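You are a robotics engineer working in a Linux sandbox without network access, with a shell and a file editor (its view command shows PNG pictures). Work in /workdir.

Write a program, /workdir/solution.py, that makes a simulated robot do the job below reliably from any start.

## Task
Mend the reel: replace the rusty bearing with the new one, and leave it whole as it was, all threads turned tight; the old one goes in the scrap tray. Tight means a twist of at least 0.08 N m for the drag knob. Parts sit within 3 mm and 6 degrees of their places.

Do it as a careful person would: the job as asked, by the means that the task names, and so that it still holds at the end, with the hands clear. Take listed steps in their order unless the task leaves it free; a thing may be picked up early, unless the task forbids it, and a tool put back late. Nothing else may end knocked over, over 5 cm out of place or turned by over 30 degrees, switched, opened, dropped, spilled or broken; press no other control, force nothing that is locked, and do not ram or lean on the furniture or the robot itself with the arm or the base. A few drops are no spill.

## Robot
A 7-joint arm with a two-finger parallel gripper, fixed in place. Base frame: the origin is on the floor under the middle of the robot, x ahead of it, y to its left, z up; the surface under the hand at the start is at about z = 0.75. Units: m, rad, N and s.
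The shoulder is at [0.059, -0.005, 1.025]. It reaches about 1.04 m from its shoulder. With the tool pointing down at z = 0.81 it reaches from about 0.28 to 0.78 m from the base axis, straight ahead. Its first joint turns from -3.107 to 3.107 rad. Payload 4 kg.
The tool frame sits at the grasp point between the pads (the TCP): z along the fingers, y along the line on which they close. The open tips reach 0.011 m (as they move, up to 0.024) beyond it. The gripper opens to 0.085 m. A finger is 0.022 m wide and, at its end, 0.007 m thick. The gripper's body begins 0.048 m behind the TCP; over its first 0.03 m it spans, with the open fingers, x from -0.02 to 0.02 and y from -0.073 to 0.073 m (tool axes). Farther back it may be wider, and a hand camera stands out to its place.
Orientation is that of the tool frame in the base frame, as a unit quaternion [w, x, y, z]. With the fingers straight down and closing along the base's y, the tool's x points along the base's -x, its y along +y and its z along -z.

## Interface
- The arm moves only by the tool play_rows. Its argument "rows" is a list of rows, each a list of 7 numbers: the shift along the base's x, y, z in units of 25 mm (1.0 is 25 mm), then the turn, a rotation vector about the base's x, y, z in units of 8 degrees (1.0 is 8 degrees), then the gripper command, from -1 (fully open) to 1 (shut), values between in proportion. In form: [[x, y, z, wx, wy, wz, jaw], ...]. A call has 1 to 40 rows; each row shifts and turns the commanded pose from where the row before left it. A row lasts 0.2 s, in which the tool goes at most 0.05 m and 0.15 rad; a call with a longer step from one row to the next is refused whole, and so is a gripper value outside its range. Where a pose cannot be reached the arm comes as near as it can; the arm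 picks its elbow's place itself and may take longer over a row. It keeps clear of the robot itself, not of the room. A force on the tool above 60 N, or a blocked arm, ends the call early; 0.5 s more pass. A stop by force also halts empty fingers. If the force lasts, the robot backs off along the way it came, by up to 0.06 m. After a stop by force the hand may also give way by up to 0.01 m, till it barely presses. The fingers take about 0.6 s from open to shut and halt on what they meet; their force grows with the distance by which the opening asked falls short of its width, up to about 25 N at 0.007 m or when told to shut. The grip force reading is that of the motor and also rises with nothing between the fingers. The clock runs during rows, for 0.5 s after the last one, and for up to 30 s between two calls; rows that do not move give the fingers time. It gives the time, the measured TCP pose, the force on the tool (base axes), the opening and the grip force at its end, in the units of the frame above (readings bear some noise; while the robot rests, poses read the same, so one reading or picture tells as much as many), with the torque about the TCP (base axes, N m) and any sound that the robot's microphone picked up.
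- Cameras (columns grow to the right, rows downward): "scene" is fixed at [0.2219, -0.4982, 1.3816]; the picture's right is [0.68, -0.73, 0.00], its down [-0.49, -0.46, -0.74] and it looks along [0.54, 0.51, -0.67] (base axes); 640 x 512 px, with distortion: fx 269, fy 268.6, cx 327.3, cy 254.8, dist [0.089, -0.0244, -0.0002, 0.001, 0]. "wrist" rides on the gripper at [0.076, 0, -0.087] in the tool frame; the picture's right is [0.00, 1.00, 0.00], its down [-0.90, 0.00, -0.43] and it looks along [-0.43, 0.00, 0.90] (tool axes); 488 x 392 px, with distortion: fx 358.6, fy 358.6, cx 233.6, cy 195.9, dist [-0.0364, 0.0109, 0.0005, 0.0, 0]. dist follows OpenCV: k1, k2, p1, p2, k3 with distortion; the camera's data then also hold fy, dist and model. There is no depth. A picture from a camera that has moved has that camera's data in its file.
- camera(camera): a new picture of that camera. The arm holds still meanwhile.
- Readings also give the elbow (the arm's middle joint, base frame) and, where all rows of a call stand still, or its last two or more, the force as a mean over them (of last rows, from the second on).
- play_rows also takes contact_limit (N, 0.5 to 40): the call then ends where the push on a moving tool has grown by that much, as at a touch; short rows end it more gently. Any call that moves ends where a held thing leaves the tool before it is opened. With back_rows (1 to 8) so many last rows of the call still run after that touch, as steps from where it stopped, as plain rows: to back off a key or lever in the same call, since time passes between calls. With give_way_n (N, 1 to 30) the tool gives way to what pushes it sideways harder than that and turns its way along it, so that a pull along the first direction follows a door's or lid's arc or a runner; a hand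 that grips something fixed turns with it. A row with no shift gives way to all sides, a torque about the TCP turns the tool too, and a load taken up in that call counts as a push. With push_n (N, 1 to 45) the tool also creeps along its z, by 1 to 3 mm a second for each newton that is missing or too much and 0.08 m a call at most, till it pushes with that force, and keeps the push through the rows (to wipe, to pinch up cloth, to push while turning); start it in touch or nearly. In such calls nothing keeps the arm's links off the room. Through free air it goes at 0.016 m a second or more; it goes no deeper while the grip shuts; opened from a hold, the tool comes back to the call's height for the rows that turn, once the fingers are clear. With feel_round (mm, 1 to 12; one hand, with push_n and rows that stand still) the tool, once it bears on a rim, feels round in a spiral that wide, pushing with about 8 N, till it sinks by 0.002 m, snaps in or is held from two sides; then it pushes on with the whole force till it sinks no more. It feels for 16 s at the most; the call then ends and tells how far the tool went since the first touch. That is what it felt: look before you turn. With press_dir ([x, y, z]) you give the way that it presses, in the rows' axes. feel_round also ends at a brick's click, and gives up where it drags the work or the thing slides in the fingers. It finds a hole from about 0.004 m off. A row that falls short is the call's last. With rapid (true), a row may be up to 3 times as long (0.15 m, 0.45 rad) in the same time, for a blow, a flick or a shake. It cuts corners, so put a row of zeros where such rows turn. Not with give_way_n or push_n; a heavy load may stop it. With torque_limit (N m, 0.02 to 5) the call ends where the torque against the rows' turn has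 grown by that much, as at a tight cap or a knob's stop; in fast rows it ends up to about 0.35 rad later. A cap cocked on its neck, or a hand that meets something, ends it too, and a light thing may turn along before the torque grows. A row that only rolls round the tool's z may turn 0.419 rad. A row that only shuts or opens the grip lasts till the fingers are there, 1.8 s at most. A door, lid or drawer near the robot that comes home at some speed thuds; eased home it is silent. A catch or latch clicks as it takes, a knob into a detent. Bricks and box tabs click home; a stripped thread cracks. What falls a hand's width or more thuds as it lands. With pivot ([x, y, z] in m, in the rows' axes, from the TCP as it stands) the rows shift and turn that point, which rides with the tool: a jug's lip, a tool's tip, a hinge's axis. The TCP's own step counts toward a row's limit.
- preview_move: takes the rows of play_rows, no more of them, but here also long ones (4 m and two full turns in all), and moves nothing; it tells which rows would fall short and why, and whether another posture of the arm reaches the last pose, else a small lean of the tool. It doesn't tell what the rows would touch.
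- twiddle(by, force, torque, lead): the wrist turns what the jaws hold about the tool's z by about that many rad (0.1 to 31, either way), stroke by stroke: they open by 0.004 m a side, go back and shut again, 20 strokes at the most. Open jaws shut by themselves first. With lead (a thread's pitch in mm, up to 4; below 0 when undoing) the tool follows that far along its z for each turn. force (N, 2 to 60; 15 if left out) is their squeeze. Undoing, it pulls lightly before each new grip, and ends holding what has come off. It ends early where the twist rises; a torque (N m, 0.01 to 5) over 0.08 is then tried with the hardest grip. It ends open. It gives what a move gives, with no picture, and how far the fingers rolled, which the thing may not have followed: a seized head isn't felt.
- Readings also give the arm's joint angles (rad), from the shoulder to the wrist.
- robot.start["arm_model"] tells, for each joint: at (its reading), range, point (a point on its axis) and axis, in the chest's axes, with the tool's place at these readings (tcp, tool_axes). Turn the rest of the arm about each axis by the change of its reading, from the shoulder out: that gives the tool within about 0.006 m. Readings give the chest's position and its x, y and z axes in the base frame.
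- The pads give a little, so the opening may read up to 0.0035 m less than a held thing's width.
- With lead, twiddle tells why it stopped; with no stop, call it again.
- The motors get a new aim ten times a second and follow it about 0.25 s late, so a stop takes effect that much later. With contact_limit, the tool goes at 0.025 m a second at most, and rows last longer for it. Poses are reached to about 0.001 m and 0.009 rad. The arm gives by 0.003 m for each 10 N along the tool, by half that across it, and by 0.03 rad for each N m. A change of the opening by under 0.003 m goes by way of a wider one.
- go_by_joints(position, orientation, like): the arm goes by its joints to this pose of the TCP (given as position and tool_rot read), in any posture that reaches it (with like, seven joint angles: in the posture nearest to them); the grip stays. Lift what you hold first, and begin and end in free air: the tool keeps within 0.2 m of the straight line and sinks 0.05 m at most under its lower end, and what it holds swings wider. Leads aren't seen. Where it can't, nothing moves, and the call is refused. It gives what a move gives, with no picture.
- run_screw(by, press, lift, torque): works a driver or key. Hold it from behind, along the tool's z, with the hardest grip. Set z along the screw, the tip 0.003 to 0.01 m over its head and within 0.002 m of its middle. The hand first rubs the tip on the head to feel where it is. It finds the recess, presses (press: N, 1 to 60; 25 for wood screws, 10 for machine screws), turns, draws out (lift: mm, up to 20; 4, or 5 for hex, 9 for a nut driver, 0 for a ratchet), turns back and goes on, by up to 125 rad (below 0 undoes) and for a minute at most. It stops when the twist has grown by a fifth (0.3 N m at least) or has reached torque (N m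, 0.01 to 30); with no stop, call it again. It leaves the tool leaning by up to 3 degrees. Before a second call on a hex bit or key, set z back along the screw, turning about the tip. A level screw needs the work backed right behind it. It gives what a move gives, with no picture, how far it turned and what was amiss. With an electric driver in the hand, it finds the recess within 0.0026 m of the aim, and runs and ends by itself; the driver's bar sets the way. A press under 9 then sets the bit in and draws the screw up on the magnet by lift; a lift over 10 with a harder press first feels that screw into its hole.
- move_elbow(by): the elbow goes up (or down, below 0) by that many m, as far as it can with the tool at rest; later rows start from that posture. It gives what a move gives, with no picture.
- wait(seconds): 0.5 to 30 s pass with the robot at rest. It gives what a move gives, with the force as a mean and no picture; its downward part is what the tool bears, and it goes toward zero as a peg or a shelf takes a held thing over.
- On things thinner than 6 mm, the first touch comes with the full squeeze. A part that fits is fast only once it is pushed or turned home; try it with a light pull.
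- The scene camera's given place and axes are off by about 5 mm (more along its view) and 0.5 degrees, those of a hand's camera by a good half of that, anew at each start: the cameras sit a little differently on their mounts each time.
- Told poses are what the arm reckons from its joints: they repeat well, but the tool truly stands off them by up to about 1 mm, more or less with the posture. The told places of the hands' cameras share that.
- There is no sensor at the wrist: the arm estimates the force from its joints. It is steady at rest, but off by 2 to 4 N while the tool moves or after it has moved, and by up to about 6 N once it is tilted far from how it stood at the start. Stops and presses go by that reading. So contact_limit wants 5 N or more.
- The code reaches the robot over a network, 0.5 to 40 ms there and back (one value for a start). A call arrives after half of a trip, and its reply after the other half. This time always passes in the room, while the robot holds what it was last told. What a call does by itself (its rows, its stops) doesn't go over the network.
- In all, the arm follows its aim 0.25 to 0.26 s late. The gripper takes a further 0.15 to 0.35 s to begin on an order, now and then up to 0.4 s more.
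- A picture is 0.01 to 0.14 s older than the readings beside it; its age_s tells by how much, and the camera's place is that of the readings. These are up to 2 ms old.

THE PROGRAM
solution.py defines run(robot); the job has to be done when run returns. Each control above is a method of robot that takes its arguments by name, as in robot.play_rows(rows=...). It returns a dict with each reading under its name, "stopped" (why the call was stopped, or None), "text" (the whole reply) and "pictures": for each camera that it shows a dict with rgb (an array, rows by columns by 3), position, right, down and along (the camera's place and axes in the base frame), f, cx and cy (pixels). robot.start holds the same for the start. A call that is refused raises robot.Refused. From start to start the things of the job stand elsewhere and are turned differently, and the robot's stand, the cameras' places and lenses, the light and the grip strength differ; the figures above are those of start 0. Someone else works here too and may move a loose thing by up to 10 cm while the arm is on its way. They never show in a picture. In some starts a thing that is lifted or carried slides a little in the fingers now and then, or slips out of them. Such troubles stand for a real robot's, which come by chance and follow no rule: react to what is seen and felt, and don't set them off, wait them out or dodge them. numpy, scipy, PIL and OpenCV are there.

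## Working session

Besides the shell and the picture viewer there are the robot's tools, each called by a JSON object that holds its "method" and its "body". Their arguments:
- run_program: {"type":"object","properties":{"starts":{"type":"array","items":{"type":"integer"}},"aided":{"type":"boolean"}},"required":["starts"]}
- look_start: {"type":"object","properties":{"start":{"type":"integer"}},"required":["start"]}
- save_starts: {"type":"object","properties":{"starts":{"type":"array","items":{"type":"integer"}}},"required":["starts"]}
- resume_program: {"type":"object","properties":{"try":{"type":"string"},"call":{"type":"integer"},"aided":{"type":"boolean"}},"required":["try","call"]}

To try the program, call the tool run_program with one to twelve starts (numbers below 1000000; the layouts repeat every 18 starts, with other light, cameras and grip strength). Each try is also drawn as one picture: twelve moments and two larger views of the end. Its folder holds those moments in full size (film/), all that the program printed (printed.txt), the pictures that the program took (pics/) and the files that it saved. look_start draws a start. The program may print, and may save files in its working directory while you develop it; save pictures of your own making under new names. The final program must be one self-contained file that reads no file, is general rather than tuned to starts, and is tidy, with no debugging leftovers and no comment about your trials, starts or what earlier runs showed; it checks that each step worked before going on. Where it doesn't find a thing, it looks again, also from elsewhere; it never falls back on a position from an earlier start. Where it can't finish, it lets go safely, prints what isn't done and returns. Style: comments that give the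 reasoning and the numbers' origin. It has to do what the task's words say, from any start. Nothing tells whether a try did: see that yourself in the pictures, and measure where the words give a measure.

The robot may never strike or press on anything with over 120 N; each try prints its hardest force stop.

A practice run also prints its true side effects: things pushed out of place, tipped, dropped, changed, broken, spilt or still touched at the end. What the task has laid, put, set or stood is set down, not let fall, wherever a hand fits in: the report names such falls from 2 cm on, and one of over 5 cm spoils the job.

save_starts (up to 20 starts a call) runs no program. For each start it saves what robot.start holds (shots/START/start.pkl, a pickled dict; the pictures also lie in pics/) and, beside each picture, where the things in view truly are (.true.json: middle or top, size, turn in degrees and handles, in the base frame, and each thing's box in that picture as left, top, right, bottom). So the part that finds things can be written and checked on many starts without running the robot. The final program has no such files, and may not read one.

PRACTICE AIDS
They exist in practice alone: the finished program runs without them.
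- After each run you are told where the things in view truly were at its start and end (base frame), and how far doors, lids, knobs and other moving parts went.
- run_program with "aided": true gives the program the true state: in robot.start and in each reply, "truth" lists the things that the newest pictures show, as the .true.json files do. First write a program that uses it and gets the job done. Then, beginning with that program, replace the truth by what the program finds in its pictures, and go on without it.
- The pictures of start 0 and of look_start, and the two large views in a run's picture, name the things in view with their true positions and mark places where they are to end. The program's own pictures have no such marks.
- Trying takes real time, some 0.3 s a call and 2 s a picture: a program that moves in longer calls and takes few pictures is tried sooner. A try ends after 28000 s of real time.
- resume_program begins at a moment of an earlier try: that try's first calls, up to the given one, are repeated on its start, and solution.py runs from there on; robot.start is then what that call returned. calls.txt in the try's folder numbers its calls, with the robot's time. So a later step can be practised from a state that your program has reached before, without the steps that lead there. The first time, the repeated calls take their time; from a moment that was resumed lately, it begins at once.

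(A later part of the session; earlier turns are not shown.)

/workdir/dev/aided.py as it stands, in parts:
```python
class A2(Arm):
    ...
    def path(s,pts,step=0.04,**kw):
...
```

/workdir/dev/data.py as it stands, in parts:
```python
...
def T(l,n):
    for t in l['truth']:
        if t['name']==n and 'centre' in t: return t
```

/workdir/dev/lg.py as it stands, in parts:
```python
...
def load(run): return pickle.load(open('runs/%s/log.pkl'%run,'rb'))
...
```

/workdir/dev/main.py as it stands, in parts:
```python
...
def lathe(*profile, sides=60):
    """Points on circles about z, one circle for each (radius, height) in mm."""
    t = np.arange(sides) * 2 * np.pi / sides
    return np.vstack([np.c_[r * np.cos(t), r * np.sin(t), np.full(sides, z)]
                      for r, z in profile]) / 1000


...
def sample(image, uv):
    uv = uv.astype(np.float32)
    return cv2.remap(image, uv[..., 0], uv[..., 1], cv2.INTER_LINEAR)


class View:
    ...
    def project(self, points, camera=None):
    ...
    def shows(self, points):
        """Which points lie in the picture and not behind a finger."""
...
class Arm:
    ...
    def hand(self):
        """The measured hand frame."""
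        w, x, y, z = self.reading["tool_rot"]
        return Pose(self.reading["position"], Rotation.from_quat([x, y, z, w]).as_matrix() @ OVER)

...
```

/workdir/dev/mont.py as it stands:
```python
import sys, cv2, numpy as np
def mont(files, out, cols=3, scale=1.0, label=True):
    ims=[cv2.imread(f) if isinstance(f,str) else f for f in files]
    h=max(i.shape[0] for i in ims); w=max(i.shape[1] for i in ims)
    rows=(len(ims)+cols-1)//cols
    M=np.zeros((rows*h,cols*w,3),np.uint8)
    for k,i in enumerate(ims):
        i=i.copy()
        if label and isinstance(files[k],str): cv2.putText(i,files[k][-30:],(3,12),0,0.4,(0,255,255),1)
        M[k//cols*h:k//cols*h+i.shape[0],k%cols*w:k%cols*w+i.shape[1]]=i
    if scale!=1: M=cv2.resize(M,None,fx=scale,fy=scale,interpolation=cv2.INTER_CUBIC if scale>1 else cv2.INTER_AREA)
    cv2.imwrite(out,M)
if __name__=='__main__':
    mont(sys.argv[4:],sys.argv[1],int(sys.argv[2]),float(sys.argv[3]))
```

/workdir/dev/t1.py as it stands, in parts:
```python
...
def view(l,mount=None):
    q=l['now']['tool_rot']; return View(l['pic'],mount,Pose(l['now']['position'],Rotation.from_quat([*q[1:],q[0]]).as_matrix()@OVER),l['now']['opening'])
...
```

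```bash
cd /workdir && cat src/e_job.py; cat dev/hook.py; cat dev/lg.py; cat dev/ed.py
```

```text
# ---------------------------------------------------------------- the job

HOVER = 0.06            # over the gripping height: the finger tips then clear every loose part
ROOM = 0.008            # around the fingers; enough for the errors of eye and arm together
# A bore takes the shaft from 1.3 mm off, so these aims (hand axes) leave no gaps between them.
AIMS = np.vstack([np.zeros((1, 3)), lathe((1.5, 0), sides=6), lathe((3, 0), sides=12)])
# A bore that bears on the shaft catches at its shoulder; one of these shifts (hand axes) frees it.
WIGGLES = np.array([(0, 0, 0), (0, 1, 0), (0, -1, 0), (1, 0, 0), (-1, 0, 0), (0, 2, 0), (0, -2, 0)]) * 0.0012


class Job(Bench):
    """Takes parts up and puts them where they belong."""

    def __init__(self, robot):
        super().__init__(robot)
        self.wing = None                # the knob's yaw on the reel, as it was found

    # ---- taking a part

    def grip_yaw(self, part, blocked=()):
        """The yaw with room for the hand that is nearest to the one at the reel.

        The closing fingers turn the knob's wing square from up to 30 degrees off. At any
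        other yaw they hold it by its ends, which only serves to carry it to a better place.
        """
        pose, usual = self.where(part), self.work_yaw()
        if part in self.on_shaft:
            return min(yaws_at(pose.p, pose.yaw, 180), key=lambda y: abs(y - usual)) if part.period else usual
        obstacles, fingers = self.obstacles(without=part), hand_points(part.clear)

        def merit(yaw):
            room = self.room(Pose(pose.p + [0, 0, part.grip], turn("z", yaw))(fingers), obstacles)
            skew = part.period and abs(yaw - nearest(pose.yaw, yaw, part.period))
            return (min(room, ROOM) - np.interp(skew, (0, 30, 45), (0, 0.002, 0.005))
                    - 0.01 * sum(abs(yaw - other) < 25 for other in blocked) - 1e-6 * abs(yaw - usual))

        return max(yaws_at(pose.p, pose.yaw if part.period else usual, 15), key=merit)

    def reach_for(self, part):
        """Bring the open fingers down around a part."""
        def plan():
            pose = self.where(part)
            return pose.p[:2], self.grip_yaw(part, blocked), pose.p[2] + part.grip + HOVER

        arm, blocked = self.arm, []
        for _ in range(6):
            self.approach(part, plan, part.clear)
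            pose, above = self.where(part), arm.aim.p[2]
            lowest = self.ground(part, pose.p) + finger_reach(part.width) + 0.001
            if not arm.lower(max(pose.p[2] + part.grip, lowest)):
                blocked.append(arm.yaw)
            elif part in self.on_shaft or self.find(self.look(), part) and alike(part, self.where(part), pose, 0.003):
                return
            arm.go(dict(z=above, step=0.015))
        raise Failed(f"the fingers do not get round the {part.name}")

    def close_on(self, part, opening=0):
        self.arm.go(dict(opening=opening))
        seen = self.arm.hand.inverse() @ self.where(part)
        by_ends = part is KNOB and part not in self.on_shaft and 0.014 < self.arm.reading["opening"] < 0.039
        if not by_ends and not self.square(part):
            raise Slipped
        self.in_hand = Pose(seen.p * [1, 0, 1], seen.R if by_ends else np.eye(3))

    def square(self, part):
        """Whether the fingers hold the part across its proper width."""
        return abs(self.arm.reading["opening"] - part.width) < 0.004

    def wiggles(self, back):
        """Tries at moving along the shaft; before each but the first, the hand backs off and shifts."""
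        yield
        caught = self.arm.hand
        for shift in WIGGLES:
            self.arm.go(dict(z=self.arm.aim.p[2] + back), dict(xy=caught(shift)[:2]))
            yield

    def fetch(self, part):
        """Grip a part and draw it straight up, clear of any shaft or peg."""
        self.reach_for(part)
        if part is KNOB and part in self.on_shaft:
            self.unscrew()
        else:
            self.close_on(part)
        top = self.at[REEL].p[2] + SHAFT_TIP if part in self.on_shaft else self.where(part).p[2] + PEG
        self.forget(part)
        self.held = part
        # Slowly, for a stop comes a quarter second late, and a hard pull would lift the reel.
        if not any(self.arm.go(dict(z=top + 0.008 - self.in_hand.p[2], step=0.002), contact_limit=8)
                   for _ in self.wiggles(-0.002)):
            raise Failed(f"the {part.name} is stuck")
        self.check_held()

    # ---- the knob's thread

    def thread_left(self):
        """How far the knob has to turn to reach its seat."""
        return (self.on_shaft[KNOB].p[2] - KNOB.seat) / PITCH * 360

    def take_wing(self, way, opening=0):
        """Swing the open fingers round the wing, and grip it where the wrist can turn farthest that way."""
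        knob = self.where(KNOB)
        yaw = min(yaws_at(knob.p, knob.yaw, 180), key=lambda y: way * y)
        self.arm.go(dict(opening=KNOB.clear), dict(xy=knob.p[:2], z=knob.p[2] + KNOB.grip), dict(yaw=yaw))
        self.arm.trim()
        self.close_on(KNOB, opening)

    def wind(self, by, **guards):
        """Turn the gripped knob, up its thread if by > 0; tell whether it went all the way."""
        start, middle = self.arm.yaw, middle_yaw(self.arm.aim.p)
        done = self.arm.go(dict(yaw=np.clip(start + by, middle - 160, middle + 160)), **guards)
        turned = self.arm.yaw - start
        self.on_shaft[KNOB] = self.on_shaft[KNOB].nudged([0, 0, PITCH * turned / 360, 0, 0, np.radians(turned)])
        return done

    def comes_free(self):
        """Pull lightly: a thread holds the hand back by 2 mm or more of the first 3."""
        arm, z = self.arm, self.arm.aim.p[2]
        arm.go(dict(z=z + 0.003))
        return arm.aim.p[2] - arm.hand.p[2] < 0.0013 and arm.go(dict(z=z + 0.01, step=0.002), contact_limit=6)

    def unscrew(self):
        if self.wing is None:
            self.wing = self.on_shaft[KNOB].yaw
        while self.thread_left() < 1.5 * THREAD / PITCH * 360:
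            self.take_wing(+1)
            self.wind(180)
            if self.comes_free():
                return
        raise Failed("the drag knob does not come off")

    def catch_thread(self):
        """Give the knob its first half turn under a light push, and tell whether the thread took it."""
        self.on_shaft[KNOB] = Pose([0, 0, KNOB.seat + THREAD], turn("z", self.arm.yaw - self.at[REEL].yaw))
        self.arm.go(dict(z=self.arm.aim.p[2] - 0.001))
        self.wind(-180)
        if self.comes_free():
            self.forget(KNOB)
        return KNOB in self.on_shaft

    def tighten(self):
        """Run the knob down, then creep on till its wing pries the fingers apart.

        The arm's torque reading wavers by more than the 0.08 N m that are wanted. But a
        light grip only yields to 0.3 N m or more, by 0.4 mm for each degree: a sure sign.
        """
        while self.thread_left() > 25:
            self.take_wing(-1)
            self.wind(-min(180, self.thread_left() - 20), torque_limit=0.45)
        while self.thread_left() > -360:
            self.take_wing(-1, KNOB.width - 0.003)
            for _ in range(40):
                before = self.arm.reading["opening"]
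                if not self.wind(-3):
                    raise Failed("the arm was stopped while turning the drag knob")
                if self.arm.reading["opening"] - before > 0.0007 or self.arm.reading["wrist_torque"][2] > 0.6:
                    return
        raise Failed("the drag knob does not come tight")

    # ---- putting a part somewhere

    def touch_down(self, z):
        """Lower the part till it touches, and tell how far over z its underside has stopped."""
        self.arm.lower(z - 0.005 - self.in_hand.p[2])
        self.check_held()
        self.look()
        return (self.arm.hand @ self.in_hand).p[2] - z

    def let_go(self, part, opening):
        """Open, rise and see where the part has been left."""
        arm = self.arm
        self.held = None
        arm.go(dict(opening=opening), dict(z=min(arm.aim.p[2] + HOVER, ceiling(arm.aim.p[:2])), step=0.015))
        if not self.find(self.look(), part):
            self.search(part)

    def leave(self, opening):
        """Let go of the part where it stands."""
        part = self.held
        self.at[part] = self.arm.hand @ self.in_hand
        self.let_go(part, opening)

    def free_spot(self, part):
        """The place on the mat, and the yaw, that leave most room, up to 20 mm, around hand and part."""
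        axis, usual = self.at[REEL].p[:2], self.work_yaw()
        body, obstacles = hand_points(part.clear, part, Pose([0, 0, -part.grip])), self.obstacles()
        if NEW in self.at:      # the fingers will want to get at it
            obstacles = np.vstack([obstacles, [*self.at[NEW].p[:2], NEW.clear / 2 + 0.005, MAT + 0.048]])
        if part is KNOB and SPOOL in self.on_shaft:     # the spool needs more room, so it chooses first
            obstacles = np.vstack([obstacles, [*self.free_spot(SPOOL)[0], SPOOL.clear / 2, MAT + 0.048]])
        half = MAT_HALF - part.bulk[0, 2]
        options = []
        for x in np.linspace(-half[0], half[0], 33):
            for y in np.linspace(-half[1], half[1], 19):
                xy = self.mat(np.array([x, y, 0]))[:2]
                # Shun the leaflet, under which the hand could not fetch a part that gets moved.
                cost = 0.15 * (0.15 - np.linalg.norm(self.tall[:, :2] - xy, axis=1).min(initial=0.15))
                cost += 0.03 * np.linalg.norm(xy - axis)
                for yaw in yaws_at(xy, usual, 90 if part.period else 360):
                    hand = Pose([*xy, MAT + part.grip], turn("z", yaw))
                    room = min(self.room(hand(body), obstacles), *(half - np.abs([x, y])) * 1.5, 0.02,
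                               ceiling(xy) - (MAT + SHAFT_TIP + part.grip))
                    options.append((room - cost - 1e-5 * abs(yaw - usual), xy, yaw))
        return max(options, key=lambda option: option[0])[1:]

    def park(self):
        """Stand the part on the mat."""
        part = self.held
        for _ in range(4):
            self.travel(*self.free_spot(part), MAT + 0.035 - self.in_hand.p[2])
            self.look()
            if self.touch_down(MAT) < 0.006:
                self.leave(min(part.clear, self.arm.reading["opening"] + 0.02))
                return
            for thing in list(self.at):     # something has been put there meanwhile
                self.search(thing)
        raise Failed(f"there is no place for the {part.name}")

    def in_tray(self, part):
        return within(self.at[TRAY], self.where(part).p, TRAY_INSIDE)

    def scrap(self):
        """Set the old bearing down in the tray, with the fingers square to its sides."""
        def plan():
            tray, usual = self.at[TRAY], self.work_yaw()
            body, obstacles = self.body(0.025), self.obstacles(without=TRAY)
            options = [(tray(np.array([x, 0, TRAY_FLOOR + finger_reach(0)])), yaw)
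                       for x in (0, -0.007, 0.007) for yaw in yaws_at(tray.p, tray.yaw, 90)]
            tcp, yaw = max(options, key=lambda option: (
                min(self.room(Pose(option[0], turn("z", option[1]))(body), obstacles), ROOM),
                -abs(option[1] - usual)))
            return tcp[:2], yaw, tcp[2] + 0.11      # from this high the fingers hide none of the tray

        for _ in range(4):
            self.approach(TRAY, plan)
            # The finger tips reach 4 mm below the bearing, and touch first.
            if self.touch_down(self.at[TRAY].p[2] + TRAY_FLOOR) < 0.009:
                self.leave(0.025)       # any wider, and the fingers would wedge in the tray
                if not self.in_tray(OLD):
                    raise Slipped
                return
        raise Failed("the old bearing does not get down into the tray")

    def refit(self):
        """Slide the part down the shaft to its seat; screw the knob on."""
        part = self.held
        rest = part.seat + THREAD * (part is KNOB)

        def plan():
            reel, yaw = self.at[REEL], self.work_yaw()
            if part is KNOB:    # it comes tight after whole turns, and then stands as it did
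                yaw = max(yaws_at(reel.p, reel.yaw + self.wing, 180))
            tcp = reel.p + [0, 0, SHAFT_TIP + MARGIN] + turn("z", yaw) @ (aim - self.in_hand.p)
            return tcp[:2], yaw, tcp[2]

        for aim in AIMS:
            if self.square(part):
                self.approach(REEL, plan)
            if self.in_hand.tilt > 4 or not self.square(part):      # it would jam: stand it down and grip it anew
                self.park()
                raise Slipped
            for _ in self.wiggles(0.002):
                gap = self.touch_down(self.at[REEL].p[2] + rest)
                if not 0.003 < gap < SHAFT_TIP - rest - 0.002:      # it is home, or has missed the shaft
                    break
            if self.catch_thread() if part is KNOB else gap < 0.003:
                break
        else:
            raise Failed(f"the {part.name} does not go on the shaft")
        if aim.any():       # the part now marks the shaft better than the pictures did
            self.at[REEL].p[:2] = self.arm.hand(self.in_hand.p)[:2]
        self.held = None
        if part is KNOB:
            self.tighten()
        else:
            self.on_shaft[part] = Pose([0, 0, rest])
        self.let_go(part, part.clear)
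        if part not in self.on_shaft or self.on_shaft[part].p[2] > part.seat + 0.003:
            raise Slipped

    # ---- the whole

    def move(self, part, put):
        """Take a part and put it away; if it is lost on the way, find it and begin again."""
        for _ in range(5):
            try:
                self.fetch(part)
                put()
                return
            except Slipped:
                self.held = None
                self.arm.rest(1.5)      # it may still be rolling
                self.arm.go(dict(opening=part.clear))
                self.search(part)
                if part is OLD and self.in_tray(part):
                    return
        raise Failed(f"the {part.name} keeps slipping")

    def withdraw(self):
        """Put down what is still held, and take the hand away from the work."""
        if self.held:
            with suppress(Failed, Slipped, self.robot.Refused):
                self.park()
        self.held = None
        with suppress(Failed, Slipped, self.robot.Refused):
            self.arm.go(dict(opening=max(self.arm.opening, self.arm.reading["opening"] + 0.004)))
            if REEL in self.at:
                self.travel(*self.overlook(self.at[REEL].p[:2]))


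def run(robot):
    job = Job(robot)
    steps = [("take the drag knob off", KNOB, job.park),
             ("take the spool off", SPOOL, job.park),
             ("put the rusty bearing in the tray", OLD, job.scrap),
             ("fit the new bearing", NEW, job.refit),
             ("put the spool back", SPOOL, job.refit),
             ("screw the drag knob tight", KNOB, job.refit)]
    try:
        job.survey()
        while steps:
            job.move(*steps[0][1:])
            steps.pop(0)
        print("The reel is mended, and the rusty bearing lies in the tray.")
    except (Failed, robot.Refused) as why:
        print(f"Stopped, because {why}. Not done: {'; '.join(step[0] for step in steps)}.")
    job.withdraw()


# ================================================================ dev hook (not part of the final program)
import pickle, time, traceback
_run = run
DROP = 5
_NAMES = {NEW: 'new bearing', OLD: 'rusty bearing', SPOOL: 'reel spool', KNOB: 'drag knob', TRAY: 'scrap tray'}
_f = lambda v, k=1000: ' '.join('%.1f' % (x * k) for x in v)


class _Logged:
    def __init__(s, robot):
        s.r = robot; s.start = robot.start; s.Refused = robot.Refused; s.log = []; s.out = open('trace.txt', 'w'); s.n = 0
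        s.now = {k: v for k, v in robot.start.items() if k not in ('pictures', 'truth')}; s.truth = robot.start.get('truth', []); s.stack = []; s.job = None; s.seen = {}; s.drops = 0; s.watch = None; s.rng = np.random.default_rng(int(robot.start["pictures"]["wrist"]["rgb"].sum()))

    def say(s, *a, loud=False):
        line = '%3d %5.1f ' % (s.n, s.now['time_s']) + ' '.join(str(x) for x in a)
        s.out.write(line + '\n'); s.out.flush()
        if loud: print(line[:200])

    def T(s, name):
        for t in s.truth:
            if t['name'] == name and 'centre' in t: return t

    def __getattr__(s, name):
        def call(**kw):
            j = s.job; dropped = False
            if DROP and name == 'play_rows' and j and j.held in (KNOB, SPOOL) and s.stack and s.stack[-1] == 'travel' and len(kw['rows']) > 6 and s.drops < DROP:
                k = s.rng.integers(2, len(kw['rows'])); rows = kw['rows'][:k + 1]; dropped = True; s.drops += 1
                for row in rows[-3:]: row[6] = 1 - 2 * (j.held.width + 0.008) / WIDE
                s.say('DROP', j.held.name, '/'.join(s.stack[:2]), 'row', k, 'of', len(kw['rows']), loud=True); kw['rows'] = rows
            r = getattr(s.r, name)(**kw); s.n += 1
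            if dropped: r = dict(r, text=r['text'] + '\nstopped: (forced) left the tool'); s.watch = _NAMES[j.held]
            if name == 'camera':
                s.truth = r.get('truth', []); j = s.job
                state = dict(mount=j.mount, at={k.name: (v.p, v.R) for k, v in j.at.items()}, on={k.name: (v.p, v.R) for k, v in j.on_shaft.items()},
                             held=j.held and j.held.name, in_hand=j.in_hand and (j.in_hand.p, j.in_hand.R), tall=j.tall, mat=j.mat and (j.mat.p, j.mat.R))
                s.log.append(dict(tag='/'.join(s.stack), n=s.n, pic=r['pictures'][kw['camera']], truth=s.truth, now=s.now, state=state))
                s.say('picture', len(s.log) - 1, '/'.join(s.stack))
                t = s.watch and s.T(s.watch)
                if t: s.say('LANDED', s.watch, _f(np.array(t['centre']) - j.at[REEL].p), 'tilt', t['tilt'], loud=True); s.watch = None
                for t in s.truth:
                    if 'centre' in t and t['name'] in ('new bearing', 'scrap tray', 'fishing reel', 'reel spool', 'drag knob', 'rusty bearing'):
                        if j.held and _NAMES[j.held] == t['name']: s.seen.pop(t['name'], None); continue
                        o = s.seen.get(t['name'])
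                        if o and np.linalg.norm(np.array(o['centre']) - t['centre']) > 0.008: s.say('TRUE MOVE', t['name'], o['centre'], t['centre'], t.get('yaw'), t.get('tilt'), loud=True)
                        s.seen[t['name']] = t
            else:
                s.now = {k: v for k, v in r.items() if k not in ('pictures', 'truth')}
                extra = [x for x in r['text'].split('\n') if not x.startswith(('chest', 'elbow', 'time_s', 'position', 'tool_rot', 'contact_f', 'wrist_t', 'opening', 'finger_f', 'joint', 'mean'))]
                w, x, y, z = r['tool_rot']; R = Rotation.from_quat([x, y, z, w]).as_matrix() @ OVER
                s.say('  ', s.stack[-1] if s.stack else '', name, len(kw.get('rows', [])), {k: v for k, v in kw.items() if k not in ('rows', 'like', 'position', 'orientation')} or '',
                      'p', _f(r['position']), 'yaw %.1f' % (Pose([0, 0, 0], R).yaw % 360), 'q7 %.0f' % np.degrees(r['joint angles'][6]), 'F', _f(r['contact_force'], 1), 'Tz', r['wrist_torque'][2], 'o', r['opening'], ' | '.join(extra)[:150])
                if not dropped and any(w in r['text'] for w in ('left the', 'out of reach', 'blocked', 'above 60')) or r['stopped'] and 'line' not in r['text'] and 'torque' not in r['stopped']: s.say('EVENT', '/'.join(s.stack), _f(r['position']), extra, loud=True)
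            return r
        return call


def run(robot):
    L = _Logged(robot)

    def wrap(name):
        f = getattr(Job, name)
        def g(self, *a, **k):
            L.job = self
            tag = name + ''.join(':' + x.name.split()[0] for x in a if isinstance(x, Thing))
            quiet = name in ('find', 'feel')
            if not quiet: L.stack.append(tag)
            t0 = time.process_time(); before = self.in_hand
            try:
                r = f(self, *a, **k)
            except (Failed, Slipped) as e:
                if not getattr(e, 'told', 0): e.told = 1; L.say('RAISED', type(e).__name__, e, '/'.join(L.stack), loud=not (DROP and L.watch))
                raise
            finally:
                if not quiet: L.stack.pop()
            if name == 'find':
                th = a[1]; msg = 'not found'
                t = L.T(_NAMES.get(th, 'fishing reel'))
                if r:
                    p = self.where(th); msg = 'at ' + _f(p.p) + ' yaw %.1f' % p.yaw + (' on shaft' if th in self.on_shaft else '')
                    if t and th is not REEL: msg += ' err ' + _f(p(np.array([0, 0, th.bulk[0, 3] / 2])) - t['centre'])
                L.say('find', th.name, msg, 'true', t and (t['centre'], t['yaw'], t['tilt']), 'cpu %.1f' % (time.process_time() - t0))
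            if name == 'feel':
                t = L.T(_NAMES[self.held]); slid = abs(self.in_hand.p[2] - before.p[2]) > 0.003
                L.say('feel', self.held.name, _f(self.in_hand.p), 'true', t and (_f(self.arm.hand.inverse()(np.array(t['centre'])) - [0, 0, self.held.bulk[0, 3] / 2]), t['tilt']), loud=slid)
            if name in ('touch_down', 'comes_free', 'catch_thread'): L.say(name, r)
            if name == 'calibrate': L.say('calibrated', _f(self.at[REEL].p), self.at[REEL].yaw, _f(self.mount))
            return r
        setattr(Job, name, g)

    for name in ('find', 'feel', 'survey', 'calibrate', 'search', 'approach', 'reach_for', 'close_on', 'fetch', 'take_wing', 'wind', 'comes_free', 'unscrew', 'catch_thread',
                 'tighten', 'touch_down', 'let_go', 'park', 'scrap', 'refit', 'move', 'withdraw', 'travel', 'right', 'nudge'):
        if hasattr(Job, name): wrap(name)
    try:
        _run(L)
    except Exception:
        print(traceback.format_exc()[-900:])
    finally:
        L.say('end, cpu %.0f' % time.process_time(), loud=True)
        pickle.dump(L.log, open('log.pkl', 'wb'))
import sys,time; sys.path.insert(0,'dev')
from t2 import *
TH={t.name:t for t in (REEL,TRAY,KNOB,SPOOL,NEW,OLD)}
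def load(run): return pickle.load(open('runs/%s/log.pkl'%run,'rb'))
def job(l):
    r=R(); r.start=l['now']; b=Job(r); s=l['state']; b.mount=s['mount']; b.at={TH[k]:Pose(*v) for k,v in s['at'].items()}; b.on_shaft={TH[k]:Pose(*v) for k,v in s['on'].items()}
    b.held=s['held'] and TH[s['held']]; b.in_hand=s['in_hand'] and Pose(*s['in_hand']); b.tall=s['tall']; b.mat=s['mat'] and Pose(*s['mat'])
    return b,view(l,b.mount)
def draw(v,pts,im,s=1,c=(0,255,255)):
    for u in v.project(pts): cv2.circle(im,tuple(np.round((u+.5)*s-.5).astype(int).tolist()),1,c,-1)
def big(l,s=1): return cv2.resize(cv2.cvtColor(l['pic']['rgb'],cv2.COLOR_RGB2BGR),None,fx=s,fy=s,interpolation=cv2.INTER_CUBIC)
def sub(path, old, new, count=1):
    s=open(path).read()
    assert s.count(old)>=1, (path, old)
    open(path,'w').write(s.replace(old,new,count))
def between(path,a,b,new):
    s=open(path).read(); i=s.index(a); j=s.index(b,i); open(path,'w').write(s[:i]+new+s[j:])
A='/workdir/src/a_things.py'; B='/workdir/src/b_vision.py'; C='/workdir/src/c_hand.py'; D='/workdir/src/d_bench.py'; E='/workdir/src/e_job.py'
```

```bash
cd /workdir && sed -i 's/^DROP = 5/DROP = 0/' dev/hook.py && sh dev/build.sh && cat dev/build.sh dev/t2.py dev/show.py && ls runs shots 2>/dev/null | tr '\n' ' ' && ls runs/021_start135 runs/021_start135/pics | head -40
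```

```text
# sh dev/build.sh [final]
cat /workdir/src/*.py > /workdir/dev/main.py
if [ "$1" = final ]; then cp /workdir/dev/main.py /workdir/solution.py; else cat /workdir/dev/main.py /workdir/dev/hook.py > /workdir/solution.py; fi
import sys,time; sys.path.insert(0,'dev')
from main import *; from data import *; from mont import mont
f=lambda v: ' '.join('%5.1f'%x for x in v)
def hand(l):
    q=l['now']['tool_rot']; return Pose(l['now']['position'],Rotation.from_quat([*q[1:],q[0]]).as_matrix()@OVER)
def view(l,mount=None): return View(l['pic'],mount,hand(l),l['now']['opening'])
class R: pass
def bench(n,L):
    r=R(); r.start=L[0]['now']; b=Bench(r); m,p,Rr=pickle.load(open('dev/mounts.pkl','rb'))[n]; b.mount=m; b.at[REEL]=Pose(p,Rr); return b
NAMES={NEW:'new bearing',OLD:'rusty bearing',SPOOL:'reel spool',KNOB:'drag knob',TRAY:'scrap tray'}
def true(l,th):
    t=T(l,NAMES[th]); return None if t is None else np.r_[t['centre'][:2],t['centre'][2]-th.bulk[0,3]/2]
if __name__=='__main__':
  ims=[]
  for n,L in logs('runs/01[23]*'):
    b=bench(n,L); V=[view(l,b.mount) for l in L if l['tag'] in('overview','calib')]; t=time.process_time(); b.chart(V); k=b.at[REEL]
    off=k.p-np.r_[T(L[0],'drag knob')['centre'][:2],.76]
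    out=f"{n} {time.process_time()-t:.1f}s mat {f((b.mat.p-k.p)[:2]*1000)} {b.mat.yaw:.0f} tall {len(b.tall)} ymax {((b.tall[:,1]-k.p[1])*1000)[b.tall[:,1]<k.p[1]-.1].max():.0f}"
    for th in(TRAY,NEW):
        out+=' | '+th.name
        for v in V:
            b.at.pop(th,None); out+=' %.0f'%(np.linalg.norm(b.at[th].p-true(L[0],th)-off)*1000) if b.find(v,th) else ' -'
    print(out)
    out='    base only:'
    for v in V[1:]: r=fit([v],REEL.outlines,k,LEVEL); out+=' |'+f((r.pose.p-k.p)[:2]*1000)+' %.2f'%r.support[0]
    out+='  new:'
    for l in L:
        if l['tag'] in('look new bearing','at new bearing'):
            b.at.pop(NEW,None); v=view(l,b.mount); ok=b.find(v,NEW); out+=' |'+f((b.at[NEW].p-true(l,NEW)-off)*1000)+' z%.1f'%((fit([v],NEW.outlines,b.at[NEW],ANY_HEIGHT).pose.p[2]-.768)*1000) if ok else ' | -'
    print(out)
    im=np.zeros((320,320,3),np.uint8); px=lambda p:tuple(np.round((np.array(p[:2])-k.p[:2])*400+160).astype(int)[::-1].tolist())
    for o in b.obstacles(): cv2.circle(im,px(o),max(1,int(o[2]*400)),(255,255,255) if o[3]>1 else (0,255,0),1)
    cv2.polylines(im,[np.array([px(b.mat(np.r_[MAT_HALF*s,0])) for s in((1,1),(1,-1),(-1,-1),(-1,1))])],True,(255,0,0)); cv2.putText(im,n,(3,12),0,.4,(0,255,255)); ims.append(im)
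  mont(ims,'dev/m1.png',6,1)
import sys; sys.path.insert(0,'dev')
import pickle,cv2,numpy as np
from mont import mont
L=pickle.load(open('runs/%s/log.pkl'%sys.argv[1],'rb')); ims=[]
for i in eval(sys.argv[2]):
    l=L[i]; im=cv2.cvtColor(l['pic']['rgb'],cv2.COLOR_RGB2BGR).copy(); cv2.putText(im,str(i)+' '+l['tag'][-34:],(3,18),0,.6,(0,255,255),2); ims.append(im)
mont(ims,'dev/m1.png',int(sys.argv[3]) if len(sys.argv)>3 else 4,float(sys.argv[4]) if len(sys.argv)>4 else .7)
runs: 002_start0 003_start0 004_start0 005_start0 006_start0 007_start0 008_start0 009_start0 010_start0 011_start0 012_start1 012_start2 012_start5 013_start0 013_start11 013_start12 013_start3 013_start4 013_start6 013_start7 013_start9 014_start0 015_start0 015_start12 015_start17 016_start1 016_start11 016_start2 016_start3 016_start4 016_start5 016_start6 016_start7 016_start8 016_start9 017_start0 018_start100 018_start101 018_start102 018_start103 018_start104 018_start105 018_start106 018_start107 018_start108 018_start109 018_start110 018_start111 019_start107 020_start100 020_start112 020_start113 020_start114 020_start115 020_start116 020_start117 020_start118 020_start119 020_start120 020_start121 020_start122 021_start130 021_start131 021_start132 021_start133 021_start134 021_start135 021_start136 021_start137 021_start138 021_start139  shots: 0 1 10 11 12 13 14 15 16 17 2 3 4 5 6 7 8 9 runs/021_start135:
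calls.txt
film
film.png
log.pkl
pics
printed.txt
solution.py
trace.txt

runs/021_start135/pics:
000_scene.json
000_scene.png
000_wrist.json
000_wrist.png
001_scene.json
001_scene.png
004_wrist.json
004_wrist.png
006_wrist.json
006_wrist.png
008_wrist.json
008_wrist.png
011_wrist.json
011_wrist.png
014_wrist.json
014_wrist.png
017_wrist.json
017_wrist.png
```

View /workdir/dev/m1.png

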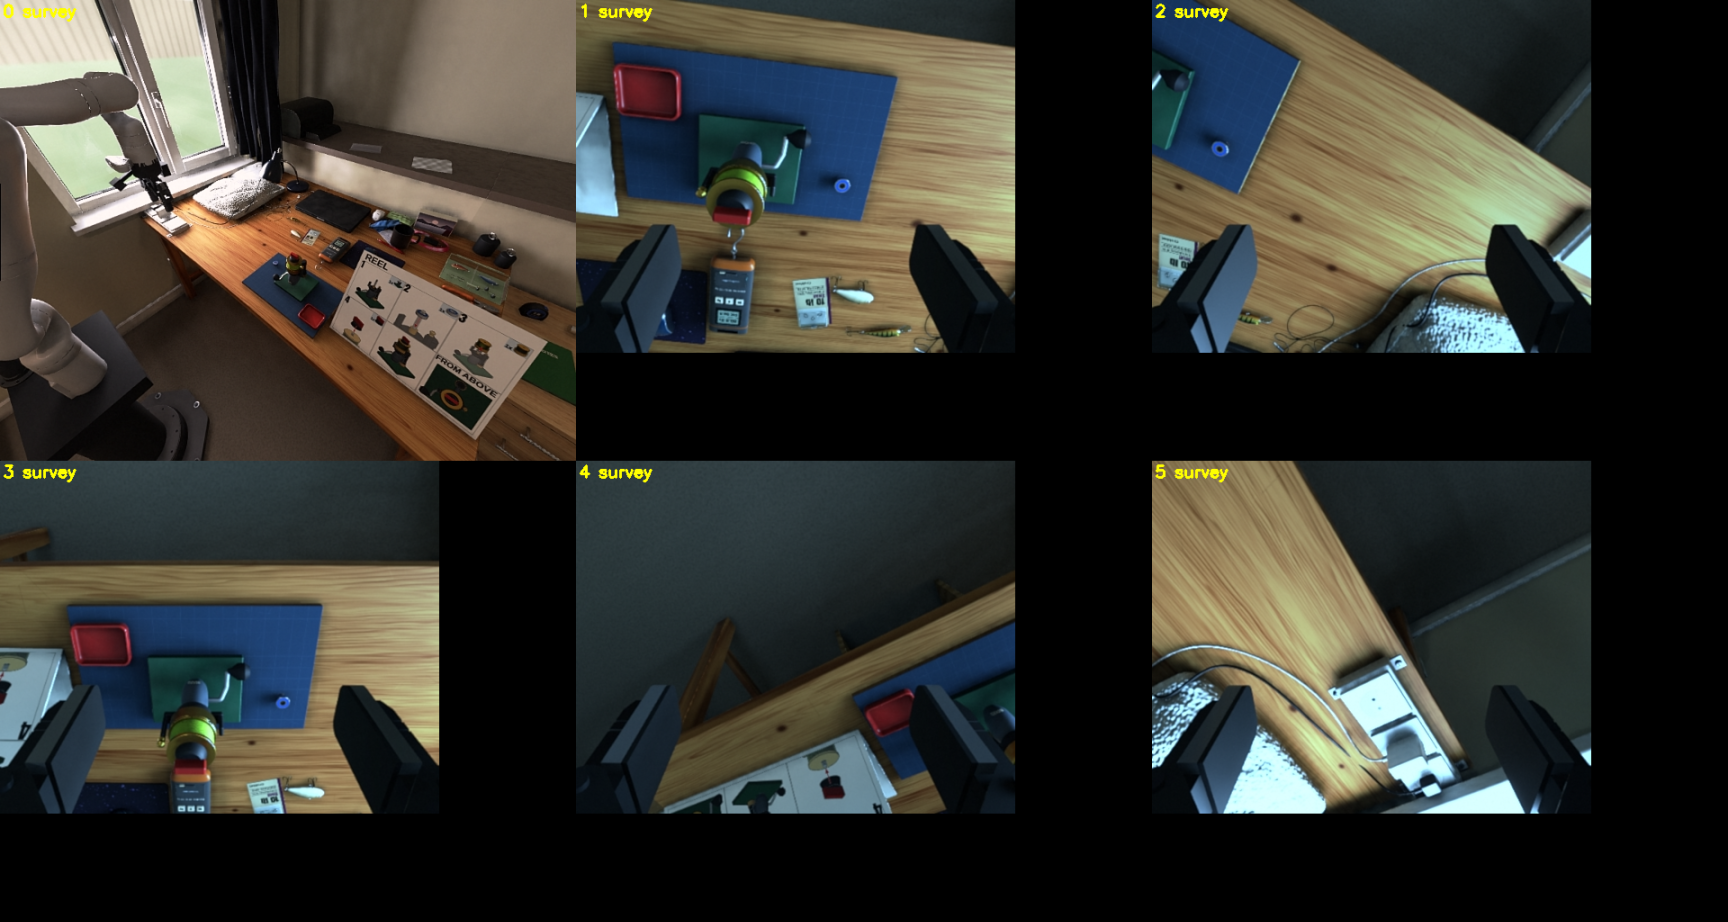

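```bash
cd /workdir && cat dev/data.py && cat > dev/t9.py <<'EOF'
import sys,glob; sys.path.insert(0,'dev')
from lg import *
rows=[]
for d in sorted(glob.glob('runs/01[68]*')+glob.glob('runs/02*')):
    L=pickle.load(open(d+'/log.pkl','rb')); l=L[1]
    if T(l,'drag knob') is None: print(d,'no knob'); continue
    v=view(l); k=np.array(T(l,'drag knob')['centre']); ax=np.r_[k[:2],.76]
    def med(pts):
        pts=np.array(pts); s=v.shows(pts)
        if s.sum()<2: return np.full(3,np.nan)
        return np.median(sample(v.rgb,v.project(pts[s])[None])[0],axis=0)
    g=lambda xs,ys,z:[ax+[x,y,z] for x in xs for y in ys]
    base=med(g([-.03,-.02,-.035],[-.06,-.05,-.04],.012)); mat=med(g(np.linspace(-.09,-.06,4),np.linspace(-.04,.06,6),0)); wood=med(g(np.linspace(-.15,-.125,8),np.linspace(-.05,.15,20),-.01))
    fl=med(ax+lathe((24,153.5),sides=20)); tray=med(np.array(T(l,'scrap tray')['centre'])+lathe((10,-4),(5,-4),sides=8)) if T(l,'scrap tray') else np.full(3,np.nan)
    h=hand(l); fi=v.rgb[330:380,np.r_[10:50,420:460]].reshape(-1,3); fi=np.median(fi,axis=0)
    hs=lambda c: cv2.cvtColor(np.float32(c).reshape(1,1,3),cv2.COLOR_RGB2HSV)[0,0]
    o=lambda c:'%3.0f %.2f %.2f'%tuple(hs(c))
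    print(d[5:].replace('start',''),'| base',o(base),'| mat',o(mat),'| wood',o(wood),'| fl',o(fl),'| tray',o(tray),'| fing',o(fi))
    rows.append([base,mat,wood,fl,tray,fi])
np.save('dev/cols.npy',np.array(rows))
EOF
python3 dev/t9.py
```

```text
import pickle,glob,numpy as np
def logs(pat):
    for d in sorted(glob.glob(pat)):
        try: yield d.split('/')[1],pickle.load(open(d+'/log.pkl','rb'))
        except FileNotFoundError: pass
def T(l,n):
    for t in l['truth']:
        if t['name']==n and 'centre' in t: return t
016_1 | base 139 0.44 0.18 | mat 216 0.45 0.24 | wood  25 0.70 0.54 | fl  30 0.77 0.34 | tray   2 0.84 0.45 | fing  26 0.34 0.04
016_11 | base 154 0.48 0.24 | mat 216 0.54 0.34 | wood  25 0.65 0.67 | fl  33 0.75 0.40 | tray 360 0.76 0.79 | fing  36 0.15 0.05
016_2 | base 152 0.46 0.21 | mat 217 0.52 0.30 | wood  26 0.65 0.59 | fl  31 0.77 0.36 | tray   1 0.81 0.46 | fing  14 0.13 0.06
016_3 | base 145 0.47 0.19 | mat 213 0.52 0.24 | wood  27 0.67 0.55 | fl  26 0.75 0.27 | tray   2 0.83 0.44 | fing  31 0.23 0.04
016_4 | base 141 0.41 0.24 | mat 214 0.45 0.30 | wood  25 0.69 0.70 | fl  28 0.79 0.39 | tray   2 0.82 0.55 | fing  29 0.19 0.05
016_5 | base 143 0.46 0.22 | mat 214 0.48 0.29 | wood  26 0.68 0.64 | fl  28 0.76 0.37 | tray   2 0.81 0.51 | fing  33 0.16 0.04
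016_6 | base 144 0.43 0.28 | mat 217 0.45 0.37 | wood  24 0.68 0.81 | fl  32 0.76 0.46 | tray   2 0.81 0.67 | fing  29 0.23 0.08
016_7 | base 144 0.45 0.20 | mat 214 0.49 0.26 | wood  26 0.69 0.57 | fl  31 0.79 0.33 | tray   2 0.83 0.44 | fing  29 0.23 0.04
016_8 | base 154 0.47 0.23 | mat 217 0.54 0.33 | wood  23 0.63 0.65 | fl  19 0.70 0.40 | tray   1 0.80 0.51 | fing   2 0.07 0.06
016_9 | base 148 0.45 0.33 | mat 215 0.50 0.41 | wood  27 0.64 0.88 | fl  32 0.74 0.52 | tray   2 0.80 0.66 | fing  34 0.14 0.07
018_100 | base 153 0.49 0.18 | mat 215 0.56 0.28 | wood  25 0.57 0.48 | fl  29 0.53 0.32 | tray   1 0.80 0.46 | fing  32 0.20 0.04
018_101 | base 152 0.49 0.24 | mat 215 0.55 0.33 | wood  26 0.65 0.67 | fl  34 0.74 0.38 | tray 360 0.74 0.74 | fing  33 0.22 0.05
018_102 | base 147 0.47 0.19 | mat 214 0.53 0.25 | wood  27 0.66 0.54 | fl  31 0.78 0.29 | tray   1 0.83 0.42 | fing  26 0.22 0.03
018_103 | base 149 0.49 0.17 | mat 215 0.52 0.23 | wood  26 0.66 0.49 | fl  34 0.79 0.28 | tray   1 0.83 0.37 | fing  28 0.15 0.03
018_104 | base 144 0.44 0.17 | mat 214 0.49 0.22 | wood  26 0.69 0.52 | fl  31 0.80 0.30 | tray   2 0.84 0.38 | fing  23 0.20 0.03
018_105 | base 148 0.42 0.27 | mat 217 0.50 0.38 | wood  25 0.64 0.78 | fl  30 0.73 0.49 | tray   1 0.79 0.56 | fing  24 0.19 0.07
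018_106 | base 154 0.54 0.19 | mat 215 0.58 0.27 | wood  27 0.63 0.52 | fl  36 0.76 0.30 | tray   1 0.80 0.41 | fing  26 0.08 0.04
018_107 | base 151 0.47 0.21 | mat 215 0.53 0.29 | wood  26 0.66 0.58 | fl  33 0.76 0.34 | tray   1 0.80 0.49 | fing  31 0.28 0.04
018_108 | base 155 0.51 0.19 | mat 215 0.57 0.26 | wood  29 0.62 0.49 | fl  34 0.74 0.29 | tray   1 0.80 0.39 | fing  44 0.14 0.03
018_109 | base 146 0.47 0.19 | mat 215 0.52 0.25 | wood  25 0.69 0.53 | fl  32 0.79 0.31 | tray   2 0.83 0.44 | fing  28 0.35 0.04
018_110 | base 153 0.48 0.21 | mat 216 0.54 0.30 | wood  26 0.64 0.58 | fl  34 0.75 0.35 | tray   1 0.80 0.44 | fing  36 0.10 0.04
018_111 | base 134 0.43 0.17 | mat 213 0.43 0.21 | wood  25 0.72 0.51 | fl  31 0.83 0.29 | tray   3 0.86 0.44 | fing  21 0.33 0.05
020_100 | base 153 0.48 0.18 | mat 215 0.56 0.28 | wood  24 0.57 0.48 | fl  29 0.52 0.32 | tray   1 0.80 0.46 | fing  33 0.20 0.04
020_112 | base 144 0.45 0.21 | mat 215 0.48 0.29 | wood  24 0.69 0.64 | fl  28 0.78 0.38 | tray   2 0.83 0.50 | fing  25 0.12 0.05
020_113 | base 147 0.47 0.19 | mat 216 0.51 0.26 | wood  24 0.68 0.58 | fl  30 0.79 0.34 | tray   1 0.82 0.39 | fing  27 0.30 0.11
020_114 | base 144 0.44 0.25 | mat 214 0.49 0.33 | wood  26 0.67 0.74 | fl  34 0.75 0.42 | tray   2 0.81 0.53 | fing  36 0.08 0.08
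020_115 | base 151 0.47 0.22 | mat 215 0.54 0.32 | wood  26 0.66 0.65 | fl  33 0.76 0.37 | tray   0 0.80 0.51 | fing 133 0.02 0.04
020_116 | base 152 0.47 0.23 | mat 215 0.53 0.33 | wood  25 0.65 0.66 | fl  28 0.77 0.41 | tray   1 0.81 0.53 | fing  35 0.11 0.05
020_117 | base 142 0.44 0.26 | mat 214 0.46 0.35 | wood  25 0.68 0.76 | fl  32 0.77 0.42 | tray   2 0.82 0.62 | fing  35 0.29 0.05
020_118 | base 150 0.51 0.18 | mat 215 0.56 0.24 | wood  27 0.66 0.47 | fl  35 0.76 0.27 | tray   1 0.81 0.41 | fing  37 0.21 0.03
020_119 | base 144 0.45 0.27 | mat 213 0.48 0.33 | wood  25 0.69 0.74 | fl  32 0.77 0.42 | tray   1 0.79 0.74 | fing  31 0.35 0.06
020_120 | base 147 0.45 0.21 | mat 216 0.51 0.30 | wood  26 0.66 0.61 | fl  31 0.76 0.35 | tray   1 0.81 0.51 | fing  33 0.30 0.05
020_121 | base 146 0.48 0.20 | mat 214 0.52 0.26 | wood  26 0.68 0.57 | fl  32 0.79 0.33 | tray   2 0.83 0.42 | fing  36 0.28 0.04
020_122 | base 143 0.46 0.20 | mat 215 0.47 0.26 | wood  24 0.70 0.60 | fl  32 0.79 0.34 | tray   2 0.83 0.47 | fing  18 0.30 0.04
021_130 | base 147 0.45 0.26 | mat 215 0.50 0.33 | wood  25 0.67 0.73 | fl  30 0.74 0.43 | tray   2 0.83 0.58 | fing  30 0.16 0.06
021_131 | base 144 0.44 0.19 | mat 212 0.48 0.25 | wood  25 0.70 0.56 | fl  30 0.80 0.34 | tray   2 0.84 0.41 | fing  28 0.21 0.06
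021_132 | base 134 0.39 0.20 | mat 215 0.45 0.26 | wood  23 0.72 0.64 | fl  29 0.80 0.34 | tray   2 0.84 0.49 | fing  19 0.28 0.06
021_133 | base 152 0.48 0.24 | mat 214 0.54 0.34 | wood  28 0.62 0.66 | fl  33 0.72 0.39 | tray   1 0.79 0.49 | fing  90 0.02 0.05
021_134 | base 145 0.45 0.19 | mat 214 0.52 0.24 | wood  26 0.69 0.51 | fl  32 0.78 0.29 | tray   2 0.84 0.41 | fing  29 0.23 0.04
021_135 | base 176 0.67 0.22 | mat 214 0.75 0.38 | wood  43 0.41 0.44 | fl  53 0.54 0.27 | tray 355 0.70 0.36 | fing 204 0.56 0.05
021_136 | base 140 0.43 0.21 | mat 217 0.44 0.28 | wood  24 0.70 0.66 | fl  25 0.79 0.39 | tray   2 0.83 0.50 | fing  24 0.29 0.06
021_137 | base 140 0.42 0.25 | mat 213 0.45 0.33 | wood  25 0.69 0.73 | fl  33 0.79 0.39 | tray   2 0.79 0.80 | fing  28 0.31 0.06
021_138 | base 143 0.41 0.21 | mat 216 0.47 0.27 | wood  25 0.68 0.62 | fl  27 0.74 0.35 | tray   2 0.83 0.48 | fing  20 0.36 0.04
021_139 | base 151 0.46 0.24 | mat 216 0.51 0.33 | wood  25 0.65 0.66 | fl  34 0.74 0.39 | tray   1 0.80 0.52 | fing  30 0.24 0.06
```

{"method": "save_starts", "body": {"starts": [2000,2001,2002,2003,2004,2005,2006,2007,2008,2009,2010,2011,2012,2013,2014,2015,2016,2017,2018,2019]}}

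```text
shots/2000: start.pkl, pics/000_scene.true.json, pics/000_wrist.true.json
shots/2001: start.pkl, pics/000_scene.true.json, pics/000_wrist.true.json
shots/2002: start.pkl, pics/000_scene.true.json, pics/000_wrist.true.json
shots/2003: start.pkl, pics/000_scene.true.json, pics/000_wrist.true.json
shots/2004: start.pkl, pics/000_scene.true.json, pics/000_wrist.true.json
shots/2005: start.pkl, pics/000_scene.true.json, pics/000_wrist.true.json
shots/2006: start.pkl, pics/000_scene.true.json, pics/000_wrist.true.json
shots/2007: start.pkl, pics/000_scene.true.json, pics/000_wrist.true.json
shots/2008: start.pkl, pics/000_scene.true.json, pics/000_wrist.true.json
shots/2009: start.pkl, pics/000_scene.true.json, pics/000_wrist.true.json
shots/2010: start.pkl, pics/000_scene.true.json, pics/000_wrist.true.json
shots/2011: start.pkl, pics/000_scene.true.json, pics/000_wrist.true.json
shots/2012: start.pkl, pics/000_scene.true.json, pics/000_wrist.true.json
shots/2013: start.pkl, pics/000_scene.true.json, pics/000_wrist.true.json
shots/2014: start.pkl, pics/000_scene.true.json, pics/000_wrist.true.json
shots/2015: start.pkl, pics/000_scene.true.json, pics/000_wrist.true.json
shots/2016: start.pkl, pics/000_scene.true.json, pics/000_wrist.true.json
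shots/2017: start.pkl, pics/000_scene.true.json, pics/000_wrist.true.json
shots/2018: start.pkl, pics/000_scene.true.json, pics/000_wrist.true.json
shots/2019: start.pkl, pics/000_scene.true.json, pics/000_wrist.true.json
```

```bash
cd /workdir && cat > dev/t10.py <<'EOF'
import sys,glob; sys.path.insert(0,'dev')
import cv2,numpy as np
from mont import mont
ims=[]
for p in sys.argv[2:]:
    im=cv2.imread(p+'/pics/000_%s.png'%sys.argv[1]); cv2.putText(im,p.split('/')[-1][-8:],(3,40),0,1.5,(0,255,255),3); ims.append(im)
mont(ims,'dev/m1.png',7,.5 if sys.argv[1]=='wrist' else .4)
EOF
python3 dev/t10.py wrist runs/021_start135 shots/20??; cat runs/021_start135/pics/004_wrist.json; cat runs/021_start134/pics/004_wrist.json
```

```text
{"position": [0.5062, -0.2377, 1.1858], "right": [-0.1206, 0.9927, 0.0014], "down": [0.8964, 0.1083, 0.4298], "along": [0.4265, 0.0531, -0.9029], "f": 358.6, "cx": 233.6, "cy": 195.9, "fy": 358.6, "dist": [-0.0364, 0.0109, 0.0005, 0.0, 0], "model": "radial", "age_s": 0.05}cat: runs/021_start134/pics/004_wrist.json: No such file or directory
```

View /workdir/dev/m1.png

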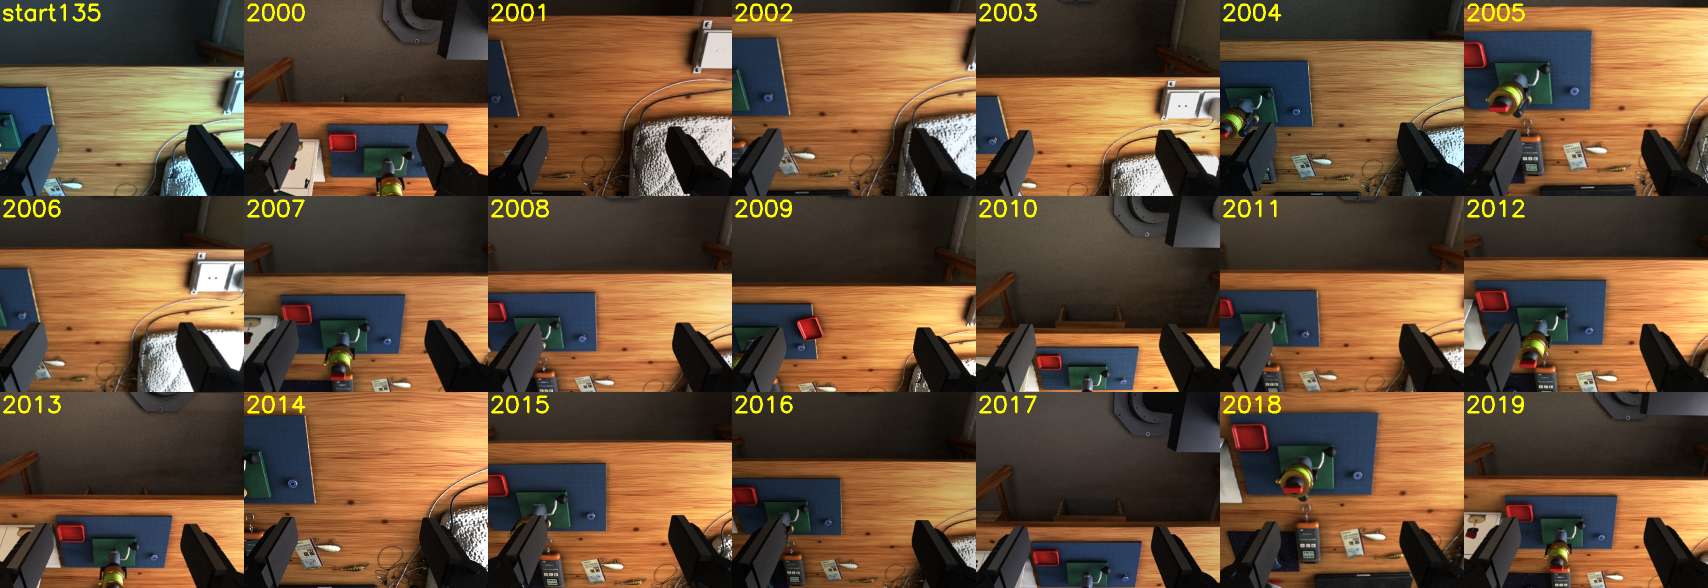

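{"method": "save_starts", "body": {"starts": [2020,2021,2022,2023,2024,2025,2026,2027,2028,2029,2030,2031,2032,2033,2034,2035,2036,2037,2038,2039]}}

```text
shots/2020: start.pkl, pics/000_scene.true.json, pics/000_wrist.true.json
shots/2021: start.pkl, pics/000_scene.true.json, pics/000_wrist.true.json
shots/2022: start.pkl, pics/000_scene.true.json, pics/000_wrist.true.json
shots/2023: start.pkl, pics/000_scene.true.json, pics/000_wrist.true.json
shots/2024: start.pkl, pics/000_scene.true.json, pics/000_wrist.true.json
shots/2025: start.pkl, pics/000_scene.true.json, pics/000_wrist.true.json
shots/2026: start.pkl, pics/000_scene.true.json, pics/000_wrist.true.json
shots/2027: start.pkl, pics/000_scene.true.json, pics/000_wrist.true.json
shots/2028: start.pkl, pics/000_scene.true.json, pics/000_wrist.true.json
shots/2029: start.pkl, pics/000_scene.true.json, pics/000_wrist.true.json
shots/2030: start.pkl, pics/000_scene.true.json, pics/000_wrist.true.json
shots/2031: start.pkl, pics/000_scene.true.json, pics/000_wrist.true.json
shots/2032: start.pkl, pics/000_scene.true.json, pics/000_wrist.true.json
shots/2033: start.pkl, pics/000_scene.true.json, pics/000_wrist.true.json
shots/2034: start.pkl, pics/000_scene.true.json, pics/000_wrist.true.json
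shots/2035: start.pkl, pics/000_scene.true.json, pics/000_wrist.true.json
shots/2036: start.pkl, pics/000_scene.true.json, pics/000_wrist.true.json
shots/2037: start.pkl, pics/000_scene.true.json, pics/000_wrist.true.json
shots/2038: start.pkl, pics/000_scene.true.json, pics/000_wrist.true.json
shots/2039: start.pkl, pics/000_scene.true.json, pics/000_wrist.true.json
```

{"method": "save_starts", "body": {"starts": [2040,2041,2042,2043,2044,2045,2046,2047,2048,2049,2050,2051,2052,2053,2054,2055,2056,2057,2058,2059]}}

```text
shots/2040: start.pkl, pics/000_scene.true.json, pics/000_wrist.true.json
shots/2041: start.pkl, pics/000_scene.true.json, pics/000_wrist.true.json
shots/2042: start.pkl, pics/000_scene.true.json, pics/000_wrist.true.json
shots/2043: start.pkl, pics/000_scene.true.json, pics/000_wrist.true.json
shots/2044: start.pkl, pics/000_scene.true.json, pics/000_wrist.true.json
shots/2045: start.pkl, pics/000_scene.true.json, pics/000_wrist.true.json
shots/2046: start.pkl, pics/000_scene.true.json, pics/000_wrist.true.json
shots/2047: start.pkl, pics/000_scene.true.json, pics/000_wrist.true.json
shots/2048: start.pkl, pics/000_scene.true.json, pics/000_wrist.true.json
shots/2049: start.pkl, pics/000_scene.true.json, pics/000_wrist.true.json
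shots/2050: start.pkl, pics/000_scene.true.json, pics/000_wrist.true.json
shots/2051: start.pkl, pics/000_scene.true.json, pics/000_wrist.true.json
shots/2052: start.pkl, pics/000_scene.true.json, pics/000_wrist.true.json
shots/2053: start.pkl, pics/000_scene.true.json, pics/000_wrist.true.json
shots/2054: start.pkl, pics/000_scene.true.json, pics/000_wrist.true.json
shots/2055: start.pkl, pics/000_scene.true.json, pics/000_wrist.true.json
shots/2056: start.pkl, pics/000_scene.true.json, pics/000_wrist.true.json
shots/2057: start.pkl, pics/000_scene.true.json, pics/000_wrist.true.json
shots/2058: start.pkl, pics/000_scene.true.json, pics/000_wrist.true.json
shots/2059: start.pkl, pics/000_scene.true.json, pics/000_wrist.true.json
```

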